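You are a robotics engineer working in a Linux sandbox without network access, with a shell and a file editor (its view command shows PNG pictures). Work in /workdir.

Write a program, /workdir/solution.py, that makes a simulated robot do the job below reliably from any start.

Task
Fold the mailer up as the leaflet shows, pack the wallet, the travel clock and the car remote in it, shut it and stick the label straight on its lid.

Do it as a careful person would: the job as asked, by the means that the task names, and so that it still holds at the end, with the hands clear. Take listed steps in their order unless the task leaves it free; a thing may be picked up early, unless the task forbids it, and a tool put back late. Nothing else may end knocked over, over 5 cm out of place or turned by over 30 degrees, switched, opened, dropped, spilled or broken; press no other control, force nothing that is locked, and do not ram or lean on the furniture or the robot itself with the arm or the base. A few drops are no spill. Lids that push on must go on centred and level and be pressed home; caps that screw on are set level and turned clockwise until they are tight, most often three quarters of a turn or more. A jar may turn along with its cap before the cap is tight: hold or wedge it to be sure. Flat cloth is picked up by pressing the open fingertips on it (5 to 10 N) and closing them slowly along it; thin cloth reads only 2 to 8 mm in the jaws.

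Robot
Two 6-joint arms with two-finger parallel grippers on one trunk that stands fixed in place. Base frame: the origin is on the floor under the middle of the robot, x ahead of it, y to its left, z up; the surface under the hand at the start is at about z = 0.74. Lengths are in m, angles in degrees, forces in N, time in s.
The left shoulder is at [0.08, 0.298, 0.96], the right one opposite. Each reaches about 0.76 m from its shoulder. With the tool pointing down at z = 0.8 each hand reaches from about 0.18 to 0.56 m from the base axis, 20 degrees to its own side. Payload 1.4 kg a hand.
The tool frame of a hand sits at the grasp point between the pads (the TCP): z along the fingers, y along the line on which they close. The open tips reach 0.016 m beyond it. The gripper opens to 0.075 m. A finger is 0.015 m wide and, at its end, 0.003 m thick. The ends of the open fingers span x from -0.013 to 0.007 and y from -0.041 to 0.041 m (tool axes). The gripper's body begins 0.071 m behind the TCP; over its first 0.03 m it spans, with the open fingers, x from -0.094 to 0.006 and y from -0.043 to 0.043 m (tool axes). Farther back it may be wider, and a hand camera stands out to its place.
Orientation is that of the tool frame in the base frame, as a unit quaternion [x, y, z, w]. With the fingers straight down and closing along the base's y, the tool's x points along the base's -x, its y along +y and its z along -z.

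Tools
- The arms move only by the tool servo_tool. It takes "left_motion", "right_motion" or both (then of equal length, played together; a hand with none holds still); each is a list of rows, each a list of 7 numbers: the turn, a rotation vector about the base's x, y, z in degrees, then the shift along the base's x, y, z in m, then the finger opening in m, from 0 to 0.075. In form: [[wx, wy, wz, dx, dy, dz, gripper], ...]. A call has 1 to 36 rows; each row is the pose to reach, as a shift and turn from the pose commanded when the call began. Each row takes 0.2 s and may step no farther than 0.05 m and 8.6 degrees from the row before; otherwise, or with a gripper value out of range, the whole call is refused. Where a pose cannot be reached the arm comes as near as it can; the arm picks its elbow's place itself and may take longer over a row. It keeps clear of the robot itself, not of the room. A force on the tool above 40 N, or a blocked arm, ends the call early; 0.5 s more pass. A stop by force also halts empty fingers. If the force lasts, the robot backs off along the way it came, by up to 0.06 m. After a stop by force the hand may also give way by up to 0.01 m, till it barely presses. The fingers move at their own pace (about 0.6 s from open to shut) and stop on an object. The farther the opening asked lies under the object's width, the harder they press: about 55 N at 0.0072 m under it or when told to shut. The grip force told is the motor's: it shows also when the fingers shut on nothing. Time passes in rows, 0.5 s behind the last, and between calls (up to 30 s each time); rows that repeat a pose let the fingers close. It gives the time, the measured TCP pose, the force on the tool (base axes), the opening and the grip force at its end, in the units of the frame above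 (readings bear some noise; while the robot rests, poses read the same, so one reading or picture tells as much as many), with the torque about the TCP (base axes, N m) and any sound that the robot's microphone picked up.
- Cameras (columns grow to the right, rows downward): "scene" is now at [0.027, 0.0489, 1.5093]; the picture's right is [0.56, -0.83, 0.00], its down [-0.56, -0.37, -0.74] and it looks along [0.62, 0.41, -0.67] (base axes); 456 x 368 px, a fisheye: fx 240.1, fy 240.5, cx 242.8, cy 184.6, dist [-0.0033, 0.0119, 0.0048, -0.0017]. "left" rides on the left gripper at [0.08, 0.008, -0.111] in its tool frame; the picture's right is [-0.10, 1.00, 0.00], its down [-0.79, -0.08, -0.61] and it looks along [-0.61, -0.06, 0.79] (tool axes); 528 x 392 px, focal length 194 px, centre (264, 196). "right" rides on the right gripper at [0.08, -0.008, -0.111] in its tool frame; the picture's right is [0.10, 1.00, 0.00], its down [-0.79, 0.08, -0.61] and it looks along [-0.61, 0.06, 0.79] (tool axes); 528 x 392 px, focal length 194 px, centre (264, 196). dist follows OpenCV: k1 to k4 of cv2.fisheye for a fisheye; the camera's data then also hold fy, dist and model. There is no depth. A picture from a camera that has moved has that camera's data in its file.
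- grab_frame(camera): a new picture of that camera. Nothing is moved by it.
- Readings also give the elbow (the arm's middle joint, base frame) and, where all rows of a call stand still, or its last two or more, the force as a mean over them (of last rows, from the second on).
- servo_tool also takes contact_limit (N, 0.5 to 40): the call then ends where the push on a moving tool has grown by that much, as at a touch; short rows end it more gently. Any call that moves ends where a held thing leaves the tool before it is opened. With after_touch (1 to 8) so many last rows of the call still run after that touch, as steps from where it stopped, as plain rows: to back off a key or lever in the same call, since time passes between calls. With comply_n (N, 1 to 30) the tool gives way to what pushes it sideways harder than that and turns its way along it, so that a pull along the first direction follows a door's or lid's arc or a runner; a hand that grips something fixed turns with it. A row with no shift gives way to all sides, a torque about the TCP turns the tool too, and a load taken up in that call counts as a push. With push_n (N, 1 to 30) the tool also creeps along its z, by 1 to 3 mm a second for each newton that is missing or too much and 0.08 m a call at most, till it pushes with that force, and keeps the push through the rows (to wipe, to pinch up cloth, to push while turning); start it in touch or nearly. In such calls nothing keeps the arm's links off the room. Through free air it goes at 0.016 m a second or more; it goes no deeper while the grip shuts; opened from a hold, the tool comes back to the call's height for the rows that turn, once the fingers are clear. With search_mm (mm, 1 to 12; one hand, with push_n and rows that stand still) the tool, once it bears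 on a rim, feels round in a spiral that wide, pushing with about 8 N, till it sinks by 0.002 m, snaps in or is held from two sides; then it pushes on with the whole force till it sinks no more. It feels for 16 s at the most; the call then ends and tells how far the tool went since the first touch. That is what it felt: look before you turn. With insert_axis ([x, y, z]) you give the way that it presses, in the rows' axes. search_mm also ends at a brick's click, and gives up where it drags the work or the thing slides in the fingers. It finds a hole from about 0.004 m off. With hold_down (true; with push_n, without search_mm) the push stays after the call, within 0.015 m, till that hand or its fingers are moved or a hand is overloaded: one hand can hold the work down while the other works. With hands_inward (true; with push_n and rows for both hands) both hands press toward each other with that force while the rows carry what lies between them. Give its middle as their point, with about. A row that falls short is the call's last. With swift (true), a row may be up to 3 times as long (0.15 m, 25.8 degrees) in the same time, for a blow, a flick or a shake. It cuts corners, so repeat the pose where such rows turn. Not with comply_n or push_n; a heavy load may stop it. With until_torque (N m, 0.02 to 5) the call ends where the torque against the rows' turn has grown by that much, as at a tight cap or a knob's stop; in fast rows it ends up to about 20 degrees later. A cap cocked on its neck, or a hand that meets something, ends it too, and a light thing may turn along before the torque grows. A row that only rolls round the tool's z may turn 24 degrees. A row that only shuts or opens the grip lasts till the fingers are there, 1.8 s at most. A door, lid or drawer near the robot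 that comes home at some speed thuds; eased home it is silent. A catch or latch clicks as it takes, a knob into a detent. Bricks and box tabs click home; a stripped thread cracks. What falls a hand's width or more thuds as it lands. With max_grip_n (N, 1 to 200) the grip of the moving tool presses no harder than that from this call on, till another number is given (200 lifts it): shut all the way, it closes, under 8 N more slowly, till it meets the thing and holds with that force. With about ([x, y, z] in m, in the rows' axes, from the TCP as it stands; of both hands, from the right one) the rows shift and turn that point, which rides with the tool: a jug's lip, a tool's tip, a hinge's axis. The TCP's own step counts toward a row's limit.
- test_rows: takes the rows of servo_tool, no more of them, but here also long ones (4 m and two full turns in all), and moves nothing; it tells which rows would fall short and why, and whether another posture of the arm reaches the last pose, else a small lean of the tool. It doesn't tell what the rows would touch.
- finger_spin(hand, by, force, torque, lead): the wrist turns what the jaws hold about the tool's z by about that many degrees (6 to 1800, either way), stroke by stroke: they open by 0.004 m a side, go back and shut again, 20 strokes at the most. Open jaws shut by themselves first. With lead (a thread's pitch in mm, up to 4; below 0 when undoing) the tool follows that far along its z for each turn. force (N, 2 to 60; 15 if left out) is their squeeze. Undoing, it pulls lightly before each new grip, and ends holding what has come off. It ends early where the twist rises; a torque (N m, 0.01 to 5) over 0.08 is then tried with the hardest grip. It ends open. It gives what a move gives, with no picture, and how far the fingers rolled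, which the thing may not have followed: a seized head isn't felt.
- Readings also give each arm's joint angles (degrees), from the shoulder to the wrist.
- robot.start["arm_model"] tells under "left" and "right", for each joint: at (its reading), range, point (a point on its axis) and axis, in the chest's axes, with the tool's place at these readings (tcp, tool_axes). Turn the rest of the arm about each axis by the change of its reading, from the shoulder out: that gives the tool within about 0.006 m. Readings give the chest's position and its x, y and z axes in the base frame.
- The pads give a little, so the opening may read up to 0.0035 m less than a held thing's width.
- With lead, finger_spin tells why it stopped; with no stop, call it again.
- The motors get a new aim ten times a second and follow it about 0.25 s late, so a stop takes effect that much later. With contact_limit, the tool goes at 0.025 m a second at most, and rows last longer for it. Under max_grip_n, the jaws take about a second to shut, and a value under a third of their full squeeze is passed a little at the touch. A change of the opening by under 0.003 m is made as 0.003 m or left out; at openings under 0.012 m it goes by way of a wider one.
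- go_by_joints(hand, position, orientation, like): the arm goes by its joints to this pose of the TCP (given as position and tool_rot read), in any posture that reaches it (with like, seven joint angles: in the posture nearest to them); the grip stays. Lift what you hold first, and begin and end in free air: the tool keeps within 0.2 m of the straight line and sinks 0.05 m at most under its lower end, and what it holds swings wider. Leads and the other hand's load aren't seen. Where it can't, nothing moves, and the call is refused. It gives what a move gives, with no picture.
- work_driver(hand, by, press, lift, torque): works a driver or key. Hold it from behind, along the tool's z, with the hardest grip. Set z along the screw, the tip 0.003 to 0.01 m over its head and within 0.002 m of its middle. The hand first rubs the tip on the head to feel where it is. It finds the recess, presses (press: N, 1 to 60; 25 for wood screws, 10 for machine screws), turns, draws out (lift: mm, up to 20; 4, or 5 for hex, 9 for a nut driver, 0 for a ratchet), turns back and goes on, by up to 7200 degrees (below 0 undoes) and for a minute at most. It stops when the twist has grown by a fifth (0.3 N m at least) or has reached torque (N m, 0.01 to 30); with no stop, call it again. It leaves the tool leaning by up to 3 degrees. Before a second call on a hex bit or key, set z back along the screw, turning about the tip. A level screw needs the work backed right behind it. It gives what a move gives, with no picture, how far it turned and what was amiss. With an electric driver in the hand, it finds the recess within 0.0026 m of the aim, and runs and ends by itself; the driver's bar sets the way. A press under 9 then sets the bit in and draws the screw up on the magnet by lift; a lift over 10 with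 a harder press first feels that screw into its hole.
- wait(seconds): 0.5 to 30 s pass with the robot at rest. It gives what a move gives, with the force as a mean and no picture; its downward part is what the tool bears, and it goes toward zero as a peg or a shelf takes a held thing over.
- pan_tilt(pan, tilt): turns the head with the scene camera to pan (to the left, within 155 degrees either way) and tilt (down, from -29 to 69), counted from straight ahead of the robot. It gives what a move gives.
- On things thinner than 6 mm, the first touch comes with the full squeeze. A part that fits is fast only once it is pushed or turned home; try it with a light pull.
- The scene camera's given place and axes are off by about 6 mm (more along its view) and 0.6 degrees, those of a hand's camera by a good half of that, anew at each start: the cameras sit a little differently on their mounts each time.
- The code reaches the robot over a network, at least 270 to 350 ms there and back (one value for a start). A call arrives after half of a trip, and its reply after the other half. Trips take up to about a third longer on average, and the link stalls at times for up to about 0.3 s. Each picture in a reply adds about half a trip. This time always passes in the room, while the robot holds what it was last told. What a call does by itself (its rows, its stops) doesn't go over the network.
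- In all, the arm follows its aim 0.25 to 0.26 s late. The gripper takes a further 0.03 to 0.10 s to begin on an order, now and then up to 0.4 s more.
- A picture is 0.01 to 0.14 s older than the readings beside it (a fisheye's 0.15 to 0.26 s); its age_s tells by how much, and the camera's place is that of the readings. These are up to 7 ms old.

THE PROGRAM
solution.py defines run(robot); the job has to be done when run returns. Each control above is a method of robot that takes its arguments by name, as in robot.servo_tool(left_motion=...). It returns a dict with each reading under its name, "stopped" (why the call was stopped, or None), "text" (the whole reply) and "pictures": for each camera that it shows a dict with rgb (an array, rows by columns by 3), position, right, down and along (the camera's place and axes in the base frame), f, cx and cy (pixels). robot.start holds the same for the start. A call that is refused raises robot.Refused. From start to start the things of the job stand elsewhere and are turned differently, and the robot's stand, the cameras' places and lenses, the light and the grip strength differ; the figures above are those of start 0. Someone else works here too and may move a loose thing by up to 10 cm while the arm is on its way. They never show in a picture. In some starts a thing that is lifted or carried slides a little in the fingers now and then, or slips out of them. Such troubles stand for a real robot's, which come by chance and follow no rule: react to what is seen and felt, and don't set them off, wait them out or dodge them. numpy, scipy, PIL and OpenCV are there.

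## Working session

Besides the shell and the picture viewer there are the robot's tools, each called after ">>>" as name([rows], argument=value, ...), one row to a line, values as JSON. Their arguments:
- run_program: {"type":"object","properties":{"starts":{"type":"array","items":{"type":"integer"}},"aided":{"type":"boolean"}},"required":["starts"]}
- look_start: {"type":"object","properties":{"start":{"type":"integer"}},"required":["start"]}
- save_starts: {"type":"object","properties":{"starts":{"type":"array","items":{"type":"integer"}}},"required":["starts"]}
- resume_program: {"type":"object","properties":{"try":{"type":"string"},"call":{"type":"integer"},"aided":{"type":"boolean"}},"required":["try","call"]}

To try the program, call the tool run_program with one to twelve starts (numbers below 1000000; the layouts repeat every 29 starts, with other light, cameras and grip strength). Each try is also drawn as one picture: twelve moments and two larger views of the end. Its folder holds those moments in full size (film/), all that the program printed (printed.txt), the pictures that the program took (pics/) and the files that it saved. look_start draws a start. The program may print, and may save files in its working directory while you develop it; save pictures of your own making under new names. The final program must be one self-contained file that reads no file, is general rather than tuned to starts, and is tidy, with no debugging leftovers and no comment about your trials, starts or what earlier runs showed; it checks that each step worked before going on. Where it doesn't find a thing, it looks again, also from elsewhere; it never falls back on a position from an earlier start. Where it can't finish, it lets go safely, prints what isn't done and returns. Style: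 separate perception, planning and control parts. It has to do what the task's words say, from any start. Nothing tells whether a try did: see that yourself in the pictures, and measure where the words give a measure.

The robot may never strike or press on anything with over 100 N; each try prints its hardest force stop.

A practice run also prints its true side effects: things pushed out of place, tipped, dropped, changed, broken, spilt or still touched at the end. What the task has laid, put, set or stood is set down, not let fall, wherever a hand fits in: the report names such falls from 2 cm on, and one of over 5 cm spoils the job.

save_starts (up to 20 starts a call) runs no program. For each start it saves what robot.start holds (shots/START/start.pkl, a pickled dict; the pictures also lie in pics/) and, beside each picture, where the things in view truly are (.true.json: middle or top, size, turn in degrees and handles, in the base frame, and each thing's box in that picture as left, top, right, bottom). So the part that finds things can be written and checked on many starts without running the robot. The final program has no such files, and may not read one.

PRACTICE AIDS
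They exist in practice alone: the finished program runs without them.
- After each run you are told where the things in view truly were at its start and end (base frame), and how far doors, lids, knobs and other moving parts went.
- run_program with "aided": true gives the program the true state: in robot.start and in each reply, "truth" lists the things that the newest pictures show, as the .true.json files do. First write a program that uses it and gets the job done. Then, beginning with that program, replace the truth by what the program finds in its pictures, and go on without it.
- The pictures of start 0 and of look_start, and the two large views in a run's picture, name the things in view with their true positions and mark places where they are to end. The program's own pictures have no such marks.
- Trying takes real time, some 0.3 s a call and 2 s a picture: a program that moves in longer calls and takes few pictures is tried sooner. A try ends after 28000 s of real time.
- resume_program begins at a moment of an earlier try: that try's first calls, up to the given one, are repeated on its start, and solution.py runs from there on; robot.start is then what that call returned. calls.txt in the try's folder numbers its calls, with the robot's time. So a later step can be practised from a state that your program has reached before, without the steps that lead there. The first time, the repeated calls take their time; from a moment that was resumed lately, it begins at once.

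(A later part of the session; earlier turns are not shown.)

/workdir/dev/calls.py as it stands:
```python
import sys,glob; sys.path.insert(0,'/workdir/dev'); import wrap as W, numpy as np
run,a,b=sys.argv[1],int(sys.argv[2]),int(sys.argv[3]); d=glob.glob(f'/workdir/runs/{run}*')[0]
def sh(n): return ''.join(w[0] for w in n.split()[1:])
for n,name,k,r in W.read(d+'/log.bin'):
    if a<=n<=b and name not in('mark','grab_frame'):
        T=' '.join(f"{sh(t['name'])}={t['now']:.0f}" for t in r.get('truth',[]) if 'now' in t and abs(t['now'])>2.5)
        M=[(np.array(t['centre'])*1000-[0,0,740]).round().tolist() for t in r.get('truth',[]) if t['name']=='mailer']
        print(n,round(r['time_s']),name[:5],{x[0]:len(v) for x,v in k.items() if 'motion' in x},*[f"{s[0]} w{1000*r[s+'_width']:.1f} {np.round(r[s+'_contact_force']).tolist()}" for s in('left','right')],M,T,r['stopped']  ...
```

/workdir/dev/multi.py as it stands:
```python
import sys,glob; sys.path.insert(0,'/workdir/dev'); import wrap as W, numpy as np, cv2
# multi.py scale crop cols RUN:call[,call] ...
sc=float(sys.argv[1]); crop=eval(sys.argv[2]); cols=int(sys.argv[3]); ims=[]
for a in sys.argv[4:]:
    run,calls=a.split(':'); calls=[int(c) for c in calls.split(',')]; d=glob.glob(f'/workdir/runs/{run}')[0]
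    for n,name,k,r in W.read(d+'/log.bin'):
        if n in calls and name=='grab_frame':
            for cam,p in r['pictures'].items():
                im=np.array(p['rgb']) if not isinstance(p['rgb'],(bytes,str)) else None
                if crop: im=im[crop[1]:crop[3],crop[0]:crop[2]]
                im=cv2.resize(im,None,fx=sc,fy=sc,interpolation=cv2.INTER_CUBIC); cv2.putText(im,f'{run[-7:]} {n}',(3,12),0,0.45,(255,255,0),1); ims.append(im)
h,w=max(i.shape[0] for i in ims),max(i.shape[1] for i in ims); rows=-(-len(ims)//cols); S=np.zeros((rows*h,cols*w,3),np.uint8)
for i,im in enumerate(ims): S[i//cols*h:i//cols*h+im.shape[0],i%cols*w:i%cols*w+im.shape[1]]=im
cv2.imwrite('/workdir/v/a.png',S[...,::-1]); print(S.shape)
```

```bash
cd /workdir; sed -n '4,32p' runs/126_start61/dev.txt | cut -c1-200; python dev/calls.py 126_start61 272 284 | cut -c1-210; python dev/multi.py 1.3 None 3 126_start61:63,65,376
```

```text
 61   112 gauge [ 8.5 -5.  -0.4]
 61   112 == 2 lay the blank straight
 62   112 > put_aside remote
 63   112 > raking remote
 65   129 close remote False 0.18 scene err [  43.2 1062.5   38.7] err [  43.2 1062.5   38.7]
 67   134 > raking remote
 69   141 close remote False 0.18 scene err [  59.2 1062.5   38. ] err [  59.2 1062.5   38. ]
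 71   145 > raking remote
 73   152 close remote False 0.18 scene err [  39.7 1062.4   38.5] err [  39.7 1062.4   38.5]
 75   157 > raking remote
 77   163 close remote False 0.18 scene err [  39.3 1062.2   38.7] err [  39.3 1062.2   38.7]
 79   168 > raking remote
 81   174 close remote False 0.18 scene err [  58.2 1062.6   37.8] err [  58.2 1062.6   37.8]
 82   179    INTERRUPTED the remote is out of reach
 82   179 > back_off
 83   179 > put_aside wallet
 86   185 close wallet True 0.85 scene err [-1.2 -0.5  0.4] err [-2.   0.5 -0.1]
 88   192 > carry wallet -1 [392. 401.   7.] w 48.4
 92   206 > drag_stroke [454. -36. -96.] [410.  35. -90.]
100   231 look [] [423.  23. -91.] moved [ 13. -12.  -1.] true  | est  | err [-0.2  0.3  0.2]  sh 0.96 0.1s 
100   231 places (0, 90) {'prise': (410, 35, -90), 'front': (410, 35, -90), 'back': (410, 35, -90), 'walls': (410, -5, -82), 'right': (380, 35, -82), 'left': (380, -45, -98), 'pack': (425, 15, -90), '
100   231 == 3 raise the inner walls
108   252 look [] [423.  23. -91.] moved [ 0. -0. -0.] true  | est  | err [-1.   0.5  0.2]  sh 0.97 0.1s 
119   291 look ['right inner'] [423.  23. -91.] moved [ 1. -0. -0.] true ri=47 | est  | err [-0.1 -0.4  0.2]  sh 0.95 0.1s 
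130   330 look ['left inner'] [423.  23. -91.] moved [ 0.  0. -0.] true ri=47 li=48 | est  | err [-0.1 -0.   0.1]  sh 0.95 0.1s 
130   330 == 4 break the long creases
138   351 look [] [423.  23. -91.] moved [ 0.  0. -0.] true ri=47 li=48 | est  | err [-1.  -0.6  0.1]  sh 0.95 0.1s 
153   402 look ['front'] [424.  23. -91.] moved [ 2.  1. -0.] true ri=71 fr=36 li=54 | est  | err [-0.1  0.6 -0. ]  sh 0.83 0.1s 
168   457 look ['back'] [423.  23. -91.] moved [-1. -1.  0.] true ri=72 li=54 | est fr=35 ba=27 | err [-0.3  1.   0.3]  sh 0.81 0.2s 
272 743 servo {'r': 12} l w2.1 [-1.0, 2.0, 18.0] r w20.2 [2.0, -0.0, 0.0] [[372.0, 35.0, 2.0]] fw=90 riw=52 bw=79 l=6 rfe=85 
273 752 servo {'r': 36} l w2.1 [-2.0, 1.0, 18.0] r w53.2 [1.0, -1.0, -1.0] [[372.0, 35.0, 2.0]] riw=85 fw=90 row=69 rfe=88 rbe=84 bw=79 
274 759 servo {'r': 36} l w2.1 [-0.0, -0.0, -0.0] r w20.7 [1.0, 0.0, -1.0] [[374.0, 34.0, 2.0]] riw=125 row=90 rbe=90 rfe=90 fw=90 bw=78 stopped in row 28 (right hand): the held thing left the tool; the command
275 760 servo {'r': 5, 'l': 5} l w2.1 [-1.0, 2.0, 18.0] r w20.7 [-0.0, -2.0, 2.0] [[373.0, 35.0, 1.0]] riw=126 row=90 rbe=90 rfe=90 fw=90 bw=78 
276 765 servo {'r': 15} l w2.1 [-2.0, 0.0, 20.0] r w13.7 [-3.0, -2.0, 10.0] [[373.0, 35.0, 1.0]] row=90 riw=109 rbe=90 rfe=90 fw=90 bw=78 
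277 770 servo {'l': 23} l w64.1 [-0.0, -0.0, -2.0] r w14.3 [-1.0, -1.0, 10.0] [[373.0, 35.0, 2.0]] row=90 riw=106 rbe=89 rfe=90 bw=79 fw=87 l=6 
278 774 servo {'l': 10} l w30.1 [4.0, 1.0, 1.0] r w14.3 [-1.0, -1.0, 10.0] [[373.0, 35.0, 2.0]] row=90 riw=106 rbe=89 rfe=90 bw=79 fw=87 l=6 
279 775 go_by {} l w30.1 [-2.0, 1.0, -0.0] r w14.3 [-2.0, -1.0, 10.0] [[373.0, 35.0, 2.0]] row=90 riw=106 rbe=89 rfe=90 bw=79 fw=87 l=6 
280 780 servo {'l': 21} l w2.1 [0.0, 2.0, 6.0] r w14.4 [-1.0, -2.0, 9.0] [[372.0, 35.0, 2.0]] row=90 riw=106 rbe=90 rfe=90 bw=79 l=13 fw=87 
281 786 servo {'r': 28} l w2.1 [0.0, 1.0, 5.0] r w14.1 [-2.0, -2.0, 32.0] [[372.0, 35.0, 1.0]] riw=108 row=90 rbe=90 rfe=89 bw=79 l=12 fw=87 
282 795 servo {'r': 36} l w2.1 [-0.0, 1.0, 6.0] r w14.4 [-2.0, -2.0, 31.0] [[372.0, 35.0, 1.0]] riw=99 row=90 rbe=90 rfe=89 bw=80 l=11 fw=86 
283 800 servo {'r': 22} l w2.1 [1.0, 0.0, 7.0] r w26.5 [0.0, 0.0, -0.0] [[372.0, 35.0, 6.0]] rfe=89 riw=98 row=90 l=7 rbe=89 fw=88 bw=87 
284 804 servo {'l': 15} l w30.1 [-2.0, -1.0, -2.0] r w26.5 [0.0, 0.0, -0.0] [[370.0, 35.0, 2.0]] riw=98 row=90 rfe=89 rbe=89 l=5 fw=88 bw=88 
(510, 2058, 3)
```

View /workdir/v/a.png

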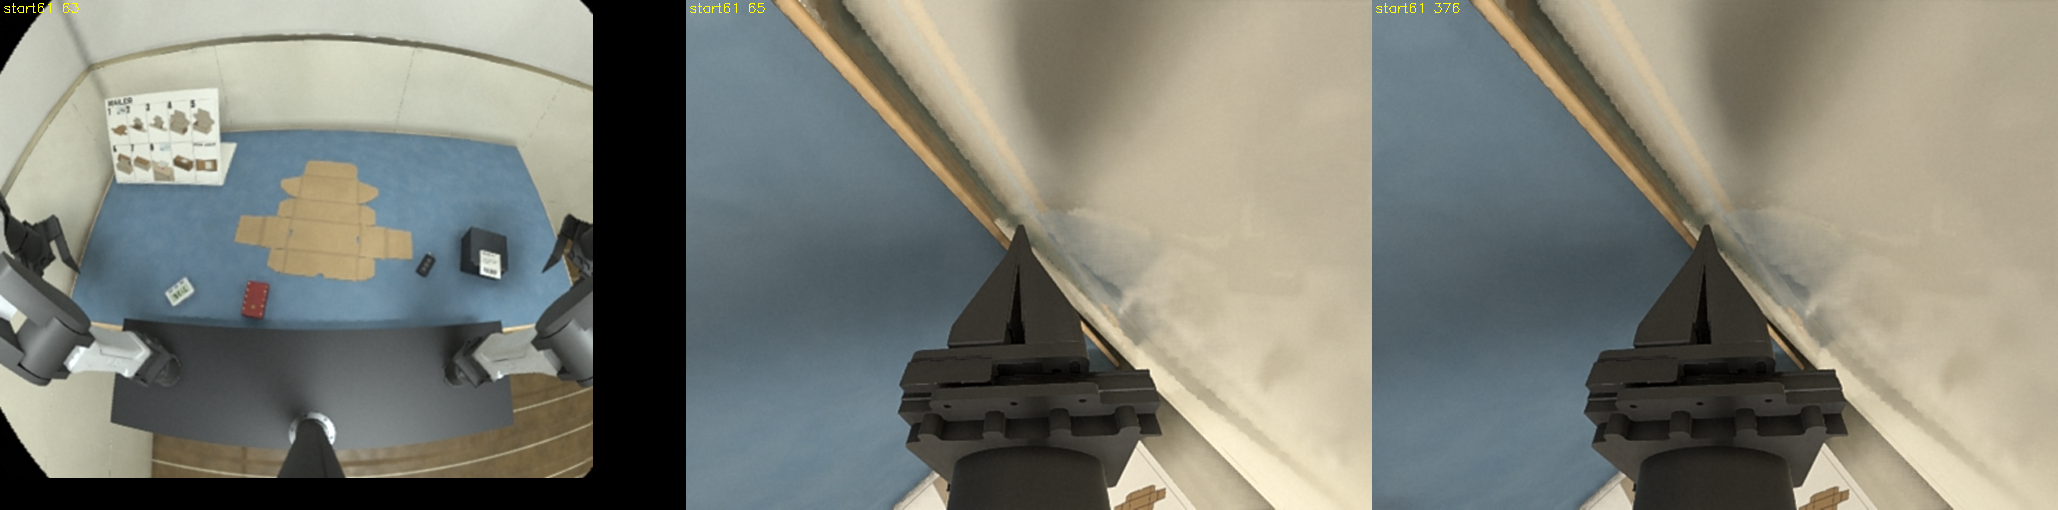

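```bash
cd /workdir; wc -l src/*.py; ls runs | tail -30; cat dev/mk.sh; cat dev/res.sh
```

```text
   344 src/1_model.py
   466 src/2_perception.py
   787 src/3_planning.py
   246 src/4_control.py
   514 src/5_job.py
  2357 total
118_start9
119_start7
120_start7
121_start7
122_start7
123_start7
124_start15
124_start21
124_start23
124_start25
124_start26
124_start28
124_start34
124_start35
124_start37
124_start47
124_start7
125_start15
126_start15
126_start23
126_start58
126_start59
126_start60
126_start61
126_start62
126_start67
126_start68
126_start69
126_start70
126_start71
#!/bin/bash
# dev build: mk.sh "devrun arguments" [extra file]
cd /workdir
{ cat src/[0-9]*.py; echo; echo "import sys,time,pickle; sys.path.insert(0,'/workdir/dev'); import wrap as W; np.set_printoptions(suppress=True,precision=2,linewidth=400); cv2.setNumThreads(1)"
  echo "import types; _m=types.ModuleType('sol'); _m.__dict__.update(globals()); sys.modules['sol']=_m"
  echo "for _v in list(globals().values()):"; echo "    if isinstance(_v,type) and _v.__module__==__name__: _v.__module__='sol'"
  cat dev/devrun.py; [ -n "$2" ] && cat $2; echo "def run(robot): devrun(robot,$1)"; } > solution.py
python -m py_compile solution.py
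#!/bin/bash
cd /workdir
for d in runs/$1_start*; do echo "--- $d $(tail -1 $d/dev.txt | cut -c1-120)"; grep -E "INTERR|LOST|FAIL|raking|in box.*False" $d/dev.txt | cut -c1-170; grep -E " end | label \[" $d/dev.txt | cut -c1-170; done
```

```bash
cd /workdir; cat src/1_model.py
```

```text
"""Folds the mailer, packs the wallet, the clock and the remote in it, shuts it and sticks the label on its lid.

Lengths are in mm, angles in degrees and forces in N. The world frame is the base frame raised to the table top, and
a pose on the table is (x, y, yaw). The mailer's own frame lies under the middle of its base, with x along its length
to the right and y toward the lid.

The parts of this file: models, perception, planning, control and the job itself.
"""
import contextlib
import copy
import itertools
import re
from collections import namedtuple
from functools import partial

import cv2
import numpy as np
from scipy.ndimage import map_coordinates
from scipy.sparse.csgraph import dijkstra
from scipy.spatial.distance import cdist
from scipy.spatial.transform import Rotation

X, Y, Z = 0, 1, 2
RIGHT, LEFT = 1, -1
SIDES = (RIGHT, LEFT)
NAME = {RIGHT: 'right', LEFT: 'left'}
TABLE_TOP = np.array([0., 0., 740.])


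class Trouble(Exception):
    """A step did not work."""


# ======================================================================================================================
# Models
# ======================================================================================================================

def rot(axis, angle):
    """Rotation matrices about a coordinate axis."""
    cos, sin = cs(angle)
    i, j = (axis + 1) % 3, (axis + 2) % 3
    R = np.zeros(np.shape(angle) + (3, 3))
    R[..., axis, axis] = 1
    R[..., i, i] = R[..., j, j] = cos
    R[..., j, i], R[..., i, j] = sin, -sin
    return R


def cs(angle):
    return np.array([np.cos(np.radians(angle)), np.sin(np.radians(angle))])


def bearing(x, y):
    return np.degrees(np.arctan2(y, x))


def wrap(angle, period=360):
    return (angle + period / 2) % period - period / 2


def ramp(x, xs, ys):
    return float(np.interp(x, xs, ys))


def unit(v):
    return v / (np.linalg.norm(v, axis=-1, keepdims=True) + 1e-12)


def rotation(vector):
    return Rotation.from_rotvec(np.radians(vector)).as_matrix()


def turn_between(start, end):
    """The rotation vector that takes one set of axes to another."""
    return np.degrees(Rotation.from_matrix(end @ np.swapaxes(start, -1, -2)).as_rotvec())


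def apply(R, v):
    return (R @ np.asarray(v, float)[..., None])[..., 0]


def frame(pose):
    """Axes and origin of poses on the table."""
    pose = np.asarray(pose, float)
    return rot(Z, pose[..., 2]), pose * [1, 1, 0]


def to_world(pose, points):
    R, t = frame(pose)
    return np.asarray(points, float) @ np.swapaxes(R, -1, -2) + (t if t.ndim == 1 else t[..., None, :])


def to_local(pose, points):
    R, t = frame(pose)
    return (np.asarray(points, float) - t) @ R


class Arm:
    """One arm's kinematics. The errors are the joints' offsets and the camera's and the shoulder's turn and shift."""

    JOINTS = (((0, 0, 0), Z), ((20, 0, 0), Y), ((0, 0, 264), Y), ((-60, 0, 245), Y), ((0, 0, 74), X), ((0, 0, 0), Z))
    TOOL = np.array([44.3, 0, 166.2])
    LOW, HIGH = np.array([-148, -88, 14, -88, -88, -118]), np.array([148, 118, 175, 88, 88, 118])
    WEIGHTS = 9.81 * np.array([1.47, 0.98, 0.47, 0.4, 0.7])
    SAG = np.array([0, 0.05, 0.05, 0.48, 1.1, 1.1])            # degrees per N m, beyond the motors' readings
    GIVE = SAG + np.degrees(1 / np.array([80, 80, 80, 16, 11.5, 11]))
    CAMERA_TURN = {LEFT: (-28.47, -31.35, 91.76), RIGHT: (-30.6, -27.71, 81.09)}

    # The body as spheres (x, y, z, radius): of one finger, of the hand and of the links by their number.
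    FINGER = np.array([(0, 1, 9, 8), (-6, 2, -3, 11), (-2, 4, -20, 12), (-19, 4, -20, 13), (-2, 7, -38, 14),
                       (-22, 7, -38, 14), (-42, 7, -41, 14), (-4, 12, -53, 16), (-30, 12, -53, 16),
                       (-58, 12, -53, 16), (-84, 12, -54, 15)], float)
    HAND = np.array([(x, y, -73, 19) for x in (-80, -55, -30, -5) for y in (-28, 0, 28)]
                    + [(-44, 0, z, 31) for z in (-100, -125, -150, -175)] + [(-82, 0, -96, 18), (83, 0, -116, 24)]
                    + [(x, 0, -116, 10) for x in (0, 16, 32, 48)], float)
    LINKS = {1: np.array([(0, 0, z, 45) for z in range(44, 265, 55)], float),
             2: np.array([(-60, 0, z, 36) for z in range(0, 246, 35)], float),
             3: np.array([(0, -15, 0, 38), (0, 15, 0, 38), (-35, 0, 30, 28), (-35, 0, 74, 32), (-58, 0, 74, 32),
                          (-80, 0, 74, 32)], float)}

    def __init__(self, side, errors=np.zeros(18)):
        self.side, self.offsets = side, errors[:6]
        self.camera_axes = rotation(errors[6:9]) @ rotation(self.CAMERA_TURN[side])
        self.camera_place = [80, -8 * side, -111] + errors[9:12]
        self.base_axes = rotation(errors[12:15])
        self.base = [60, -300 * side, 220] + errors[15:]
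        self.caution = 0                    # how much farther than its shape demands it is to keep from the trunk

    def links(self, q):
        """Axes and origin of each link, and last of the tool."""
        R, p, links = self.base_axes, self.base + np.zeros(q.shape[:-1] + (3,)), []
        for j, (offset, axis) in enumerate(self.JOINTS):
            p = p + apply(R, offset)
            R = R @ rot(axis, q[..., j])
            links.append((R, p))
        return links + [(R, p + apply(R, self.TOOL))]

    def tool(self, q):
        return self.links(q)[-1]

    def camera(self, q):
        R, p = self.tool(q)
        return R @ self.camera_axes, p + apply(R, self.camera_place)

    def solve(self, R, p):
        """Joint angles for poses of the tool, or for the nearest ones where they are too far."""
        wrist = (p - apply(R, self.TOOL) - self.base) @ self.base_axes
        swing = bearing(wrist[..., 0], wrist[..., 1])
        M = rot(Z, -swing) @ self.base_axes.T @ R
        pitch = bearing(M[..., 2, 2], M[..., 0, 2]) % 360
        ahead = np.hypot(wrist[..., 0], wrist[..., 1]) - 20 - 74 * cs(pitch)[1]
        up = wrist[..., 2] - 74 * cs(pitch)[0]
        upper, fore = 264, np.hypot(60, 245)
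        span = np.minimum(np.hypot(ahead, up), upper + fore - 1)
        bend = np.degrees(np.arccos(np.clip((span ** 2 - upper ** 2 - fore ** 2) / (2 * upper * fore), -1, 1)))
        shoulder = bearing(up, ahead) - bearing(upper + fore * cs(bend)[0], fore * cs(bend)[1])
        elbow = bend + bearing(245, 60)
        side_bend = -np.degrees(np.arcsin(np.clip(M[..., 1, 2], -1, 1)))
        roll = bearing(M[..., 1, 1], M[..., 1, 0])
        return np.stack([swing, shoulder, elbow, pitch - shoulder - elbow, side_bend, roll], -1)

    def slack(self, q):
        """How far the joints are from their ends, and the arm from full stretch at 3 mm to the degree."""
        reserve = 516 * (1 - cs((q[..., 2] - bearing(245, 60)) / 2)[0]) - 2
        return np.minimum(np.minimum(q - self.LOW, self.HIGH - q).min(-1), reserve / 3)

    def torques(self, links, point, force, torque=0):
        """The joints' torques (N m) that go with a force at a point of the last link, and a torque on it."""
        return np.stack([((np.cross(point - p, force) / 1000 + torque) * R[..., axis]).sum(-1)
                         for (R, p), (_, axis) in zip(links, self.JOINTS)], -1)

    def sag(self, q):
        """How far the arm's weight bends the links."""
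        links = self.links(q)
        p = [origin for _, origin in links]
        middles = [(p[1] + p[2]) / 2, (p[2] + p[3]) / 2, (p[3] + p[4]) / 2, p[4], p[4] + apply(links[5][0], (5, 0, 80))]
        return self.SAG * sum(self.torques(links, middle, (0, 0, -weight)) * (np.arange(6) <= j + 1)
                              for j, (middle, weight) in enumerate(zip(middles, self.WEIGHTS)))

    def from_motors(self, motors):
        return motors + self.offsets + self.sag(motors)

    def to_motors(self, q):
        return q - self.offsets - self.sag(q - self.offsets)

    def spheres(self, q, grip, load=np.zeros((0, 4))):
        """Middles and radii of the spheres that cover the arm and what it holds."""
        links = self.links(q)
        finger = self.FINGER + [0, grip / 2, 0, 0]
        groups = [(links[j], balls) for j, balls in self.LINKS.items()]
        groups.append((links[-1], np.vstack([self.HAND, finger, finger * [1, -1, 1, 1], load])))
        middles = [balls[:, :3] @ np.swapaxes(R, -1, -2) + p[..., None, :] for (R, p), balls in groups]
        return np.concatenate(middles, -2), np.concatenate([balls[:, 3] for _, balls in groups])

    def own_room(self, middles, radii):
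        """How far the hand keeps from its own upper arm and shoulder, given the arm's spheres."""
        upper, first = len(self.LINKS[1]), sum(map(len, self.LINKS.values()))
        hand = middles[..., first:, :]
        to_upper = (np.linalg.norm(hand[..., None, :] - middles[..., None, :upper, :], axis=-1) - radii[:upper]).min(-1)
        to_shoulder = np.linalg.norm(hand - self.base + [0, 0, 10], axis=-1) - 64
        return (np.minimum(to_upper, to_shoulder) - radii[first:] - 4).min(-1)


class Solid:
    """A convex prism with points along its edges. A shape is a list of (solid, axes, origin)."""

    def __init__(self, outline, bottom, top, spacing=5):
        count = len(outline)
        self.outline = np.array(outline, float)
        self.corners = np.array([(x, y, z) for z in (top, bottom) for x, y in outline], float)
        low, high = self.corners.min(0), self.corners.max(0)
        self.middle, self.half = (low + high) / 2, (high - low) / 2
        ends = [(base + i, base + (i + 1) % count) for base in (0, count) for i in range(count)]
        ends += [(i, i + count) for i in range(count) if top - bottom > 2 * spacing]
        self.starts, finishes = self.corners[np.array(ends).T]
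        self.tangents = unit(finishes - self.starts)
        counts = (np.linalg.norm(finishes - self.starts, axis=1) / spacing).astype(int)
        self.edge_of = np.repeat(np.arange(len(ends)), counts)
        along = np.concatenate([(np.arange(n) + 0.5) / max(n, 1) for n in counts])[:, None]
        self.points = self.starts[self.edge_of] * (1 - along) + finishes[self.edge_of] * along

    def distance(self, points):
        """Signed distance of points in the solid's frame from the box around it."""
        beyond = np.abs(points - self.middle) - self.half
        return np.linalg.norm(np.maximum(beyond, 0), axis=-1) + np.minimum(beyond.max(-1), 0)


def rectangle(x0, x1, y0, y1):
    return [(x0, y0), (x1, y0), (x1, y1), (x0, y1)]


def block(width, length, height, bottom=0, spacing=5):
    return Solid(rectangle(-width / 2, width / 2, -length / 2, length / 2), bottom, bottom + height, spacing)


def moved(shape, R, t):
    return [(solid, R @ axes, R @ origin + t) for solid, axes, origin in shape]


def alone(solid, axes=np.eye(3), origin=(0, 0, 0)):
    return [(solid, axes, np.array(origin, float))]


def corners_of(shape):
    return np.concatenate([solid.corners @ R.T + t for solid, R, t in shape])


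def edge_points(shape, every):
    return np.concatenate([solid.points[::every] @ R.T + t for solid, R, t in shape])


Panel = namedtuple('Panel', 'parent hinge axis sense solid')
BOARD = 3


def part(side, name):
    return f'{NAME[side]} {name}'


def mailer_panels():
    """The panels of the flat blank, each after the one on which it hinges."""
    def panel(parent, hinge, axis, sense, outline):
        return Panel(parent, np.array([*hinge, BOARD / 2]), axis, sense, Solid(outline, 0, BOARD))

    tuck = [(83, 215), (83, 260), (77, 274.5), (63, 280.5)]
    ear = np.array([(95, 52.5), (140.6, 57), (140.6, 102.5), (115.6, 117.2), (95, 118.7)])
    wing = np.array([(87, 123), (110, 128.2), (130.3, 142.2), (149.6, 163.5), (149.6, 186.9), (87, 209)])
    inner = np.array([(176, -46.6), (246.2, -43.6), (246.2, 43.6), (176, 46.6)])
    panels = {'base': panel(None, (0, 0), X, 0, rectangle(-98, 98, -49, 49)),
              'front': panel('base', (0, -49), X, -1, rectangle(-95, 95, -120.7, -49)),
              'back': panel('base', (0, 49), X, 1, rectangle(-95, 95, 49, 120)),
              'lid': panel('back', (0, 120), X, 1, rectangle(-87, 87, 120, 215)),
              'tuck': panel('lid', (0, 215), X, 1, tuck + [(-x, y) for x, y in tuck[::-1]])}
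    for side in SIDES:
        for name, parent, x, outline in (('front ear', 'front', 95, ear * [1, -1]),
                                         ('back ear', 'back', 95, ear),
                                         ('wing', 'lid', 87, wing),
                                         ('outer', 'base', 98, np.array(rectangle(98, 170, -50.9, 50.9))),
                                         ('top', part(side, 'outer'), 170, np.array(rectangle(170, 176, -47, 47))),
                                         ('inner', part(side, 'top'), 176, inner)):
            panels[part(side, name)] = panel(parent, (side * x, 0), Y, -side, outline * [side, 1])
    return panels


PANELS = mailer_panels()


def panel_frames(folds):
    frames = {'base': (np.eye(3), np.zeros(3))}
    for name, panel in PANELS.items():
        if panel.parent:
            R, t = frames[panel.parent]
            fold = rot(panel.axis, panel.sense * folds.get(name, 0))
            frames[name] = R @ fold, R @ (panel.hinge - fold @ panel.hinge) + t
    return frames


def mailer_shape(folds):
    return [(PANELS[name].solid, R, t) for name, (R, t) in panel_frames(folds).items()]


ITEM_SIZES = {'wallet': (56, 92, 16), 'clock': (50, 72, 16), 'remote': (34, 68, 16)}
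FEEDER_HEIGHT = 75
SHAPES = {**{name: alone(block(*size, spacing=3)) for name, size in ITEM_SIZES.items()},
          'feeder': alone(block(120, 118, FEEDER_HEIGHT), origin=(0, 48, 0)),
          'label': alone(block(62, 70, 0.3, FEEDER_HEIGHT, spacing=2))}
OPENING = alone(block(170, 84, 1, 72))
TRUNK = alone(Solid(rectangle(-150, 164, -450, 450), 55, 152, 500)) + alone(block(70, 70, 700, 150, 500))
TRUNK_SLICES = [(block(314, 100, 97, 55, 500), np.eye(3), np.array([7., y, 0])) for y in range(-400, 401, 100)]


class World:
    """What is known of the things: the table's outline, their poses and the mailer's folds."""

    def __init__(self):
        self.table = np.array(rectangle(150, 900, -750, 750), float)
        self.leaflet = []
        self.poses = {}
        self.folds = {name: 0. for name in PANELS if name != 'base'}
        self.loose = set()                  # the folds that are creased and free to spring

    def shape(self, name, pose=None):
        shape = mailer_shape(self.folds) if name == 'mailer' else SHAPES[name]
        return moved(shape, *frame(self.poses[name] if pose is None else pose))

    def shapes(self, names, but=()):
        return sum((self.shape(name) for name in names if name in self.poses and name not in but), [])

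    def furniture(self, but=()):
        """What is to stay untouched: the trunk, the room beyond the table's far sides, the feeder and the leaflet."""
        (_, right), (far, left) = self.table.min(0), self.table.max(0)
        wall = block(2000, 2000, 1000, spacing=2000)
        walls = [(wall, np.eye(3), np.array([x, y, 0.])) for x, y in ((far + 1020, 0), (0, left + 1020), (0, right - 1020))]
        return TRUNK + walls + self.leaflet + self.shapes(('feeder', 'label'), but)

    def obstacles(self, but=()):
        return self.furniture() + self.shapes(('mailer', *ITEM_SIZES), but)

    def inside_table(self, points):
        """How far points lie within the table's outline."""
        along = unit(np.roll(self.table, -1, 0) - self.table)
        inward = along[:, ::-1] * [-1, 1]
        inward *= np.sign(((self.table.mean(0) - self.table) * inward).sum(1))[:, None]
        return (np.asarray(points)[..., :2] @ inward.T - (self.table * inward).sum(1)).min(-1)
```

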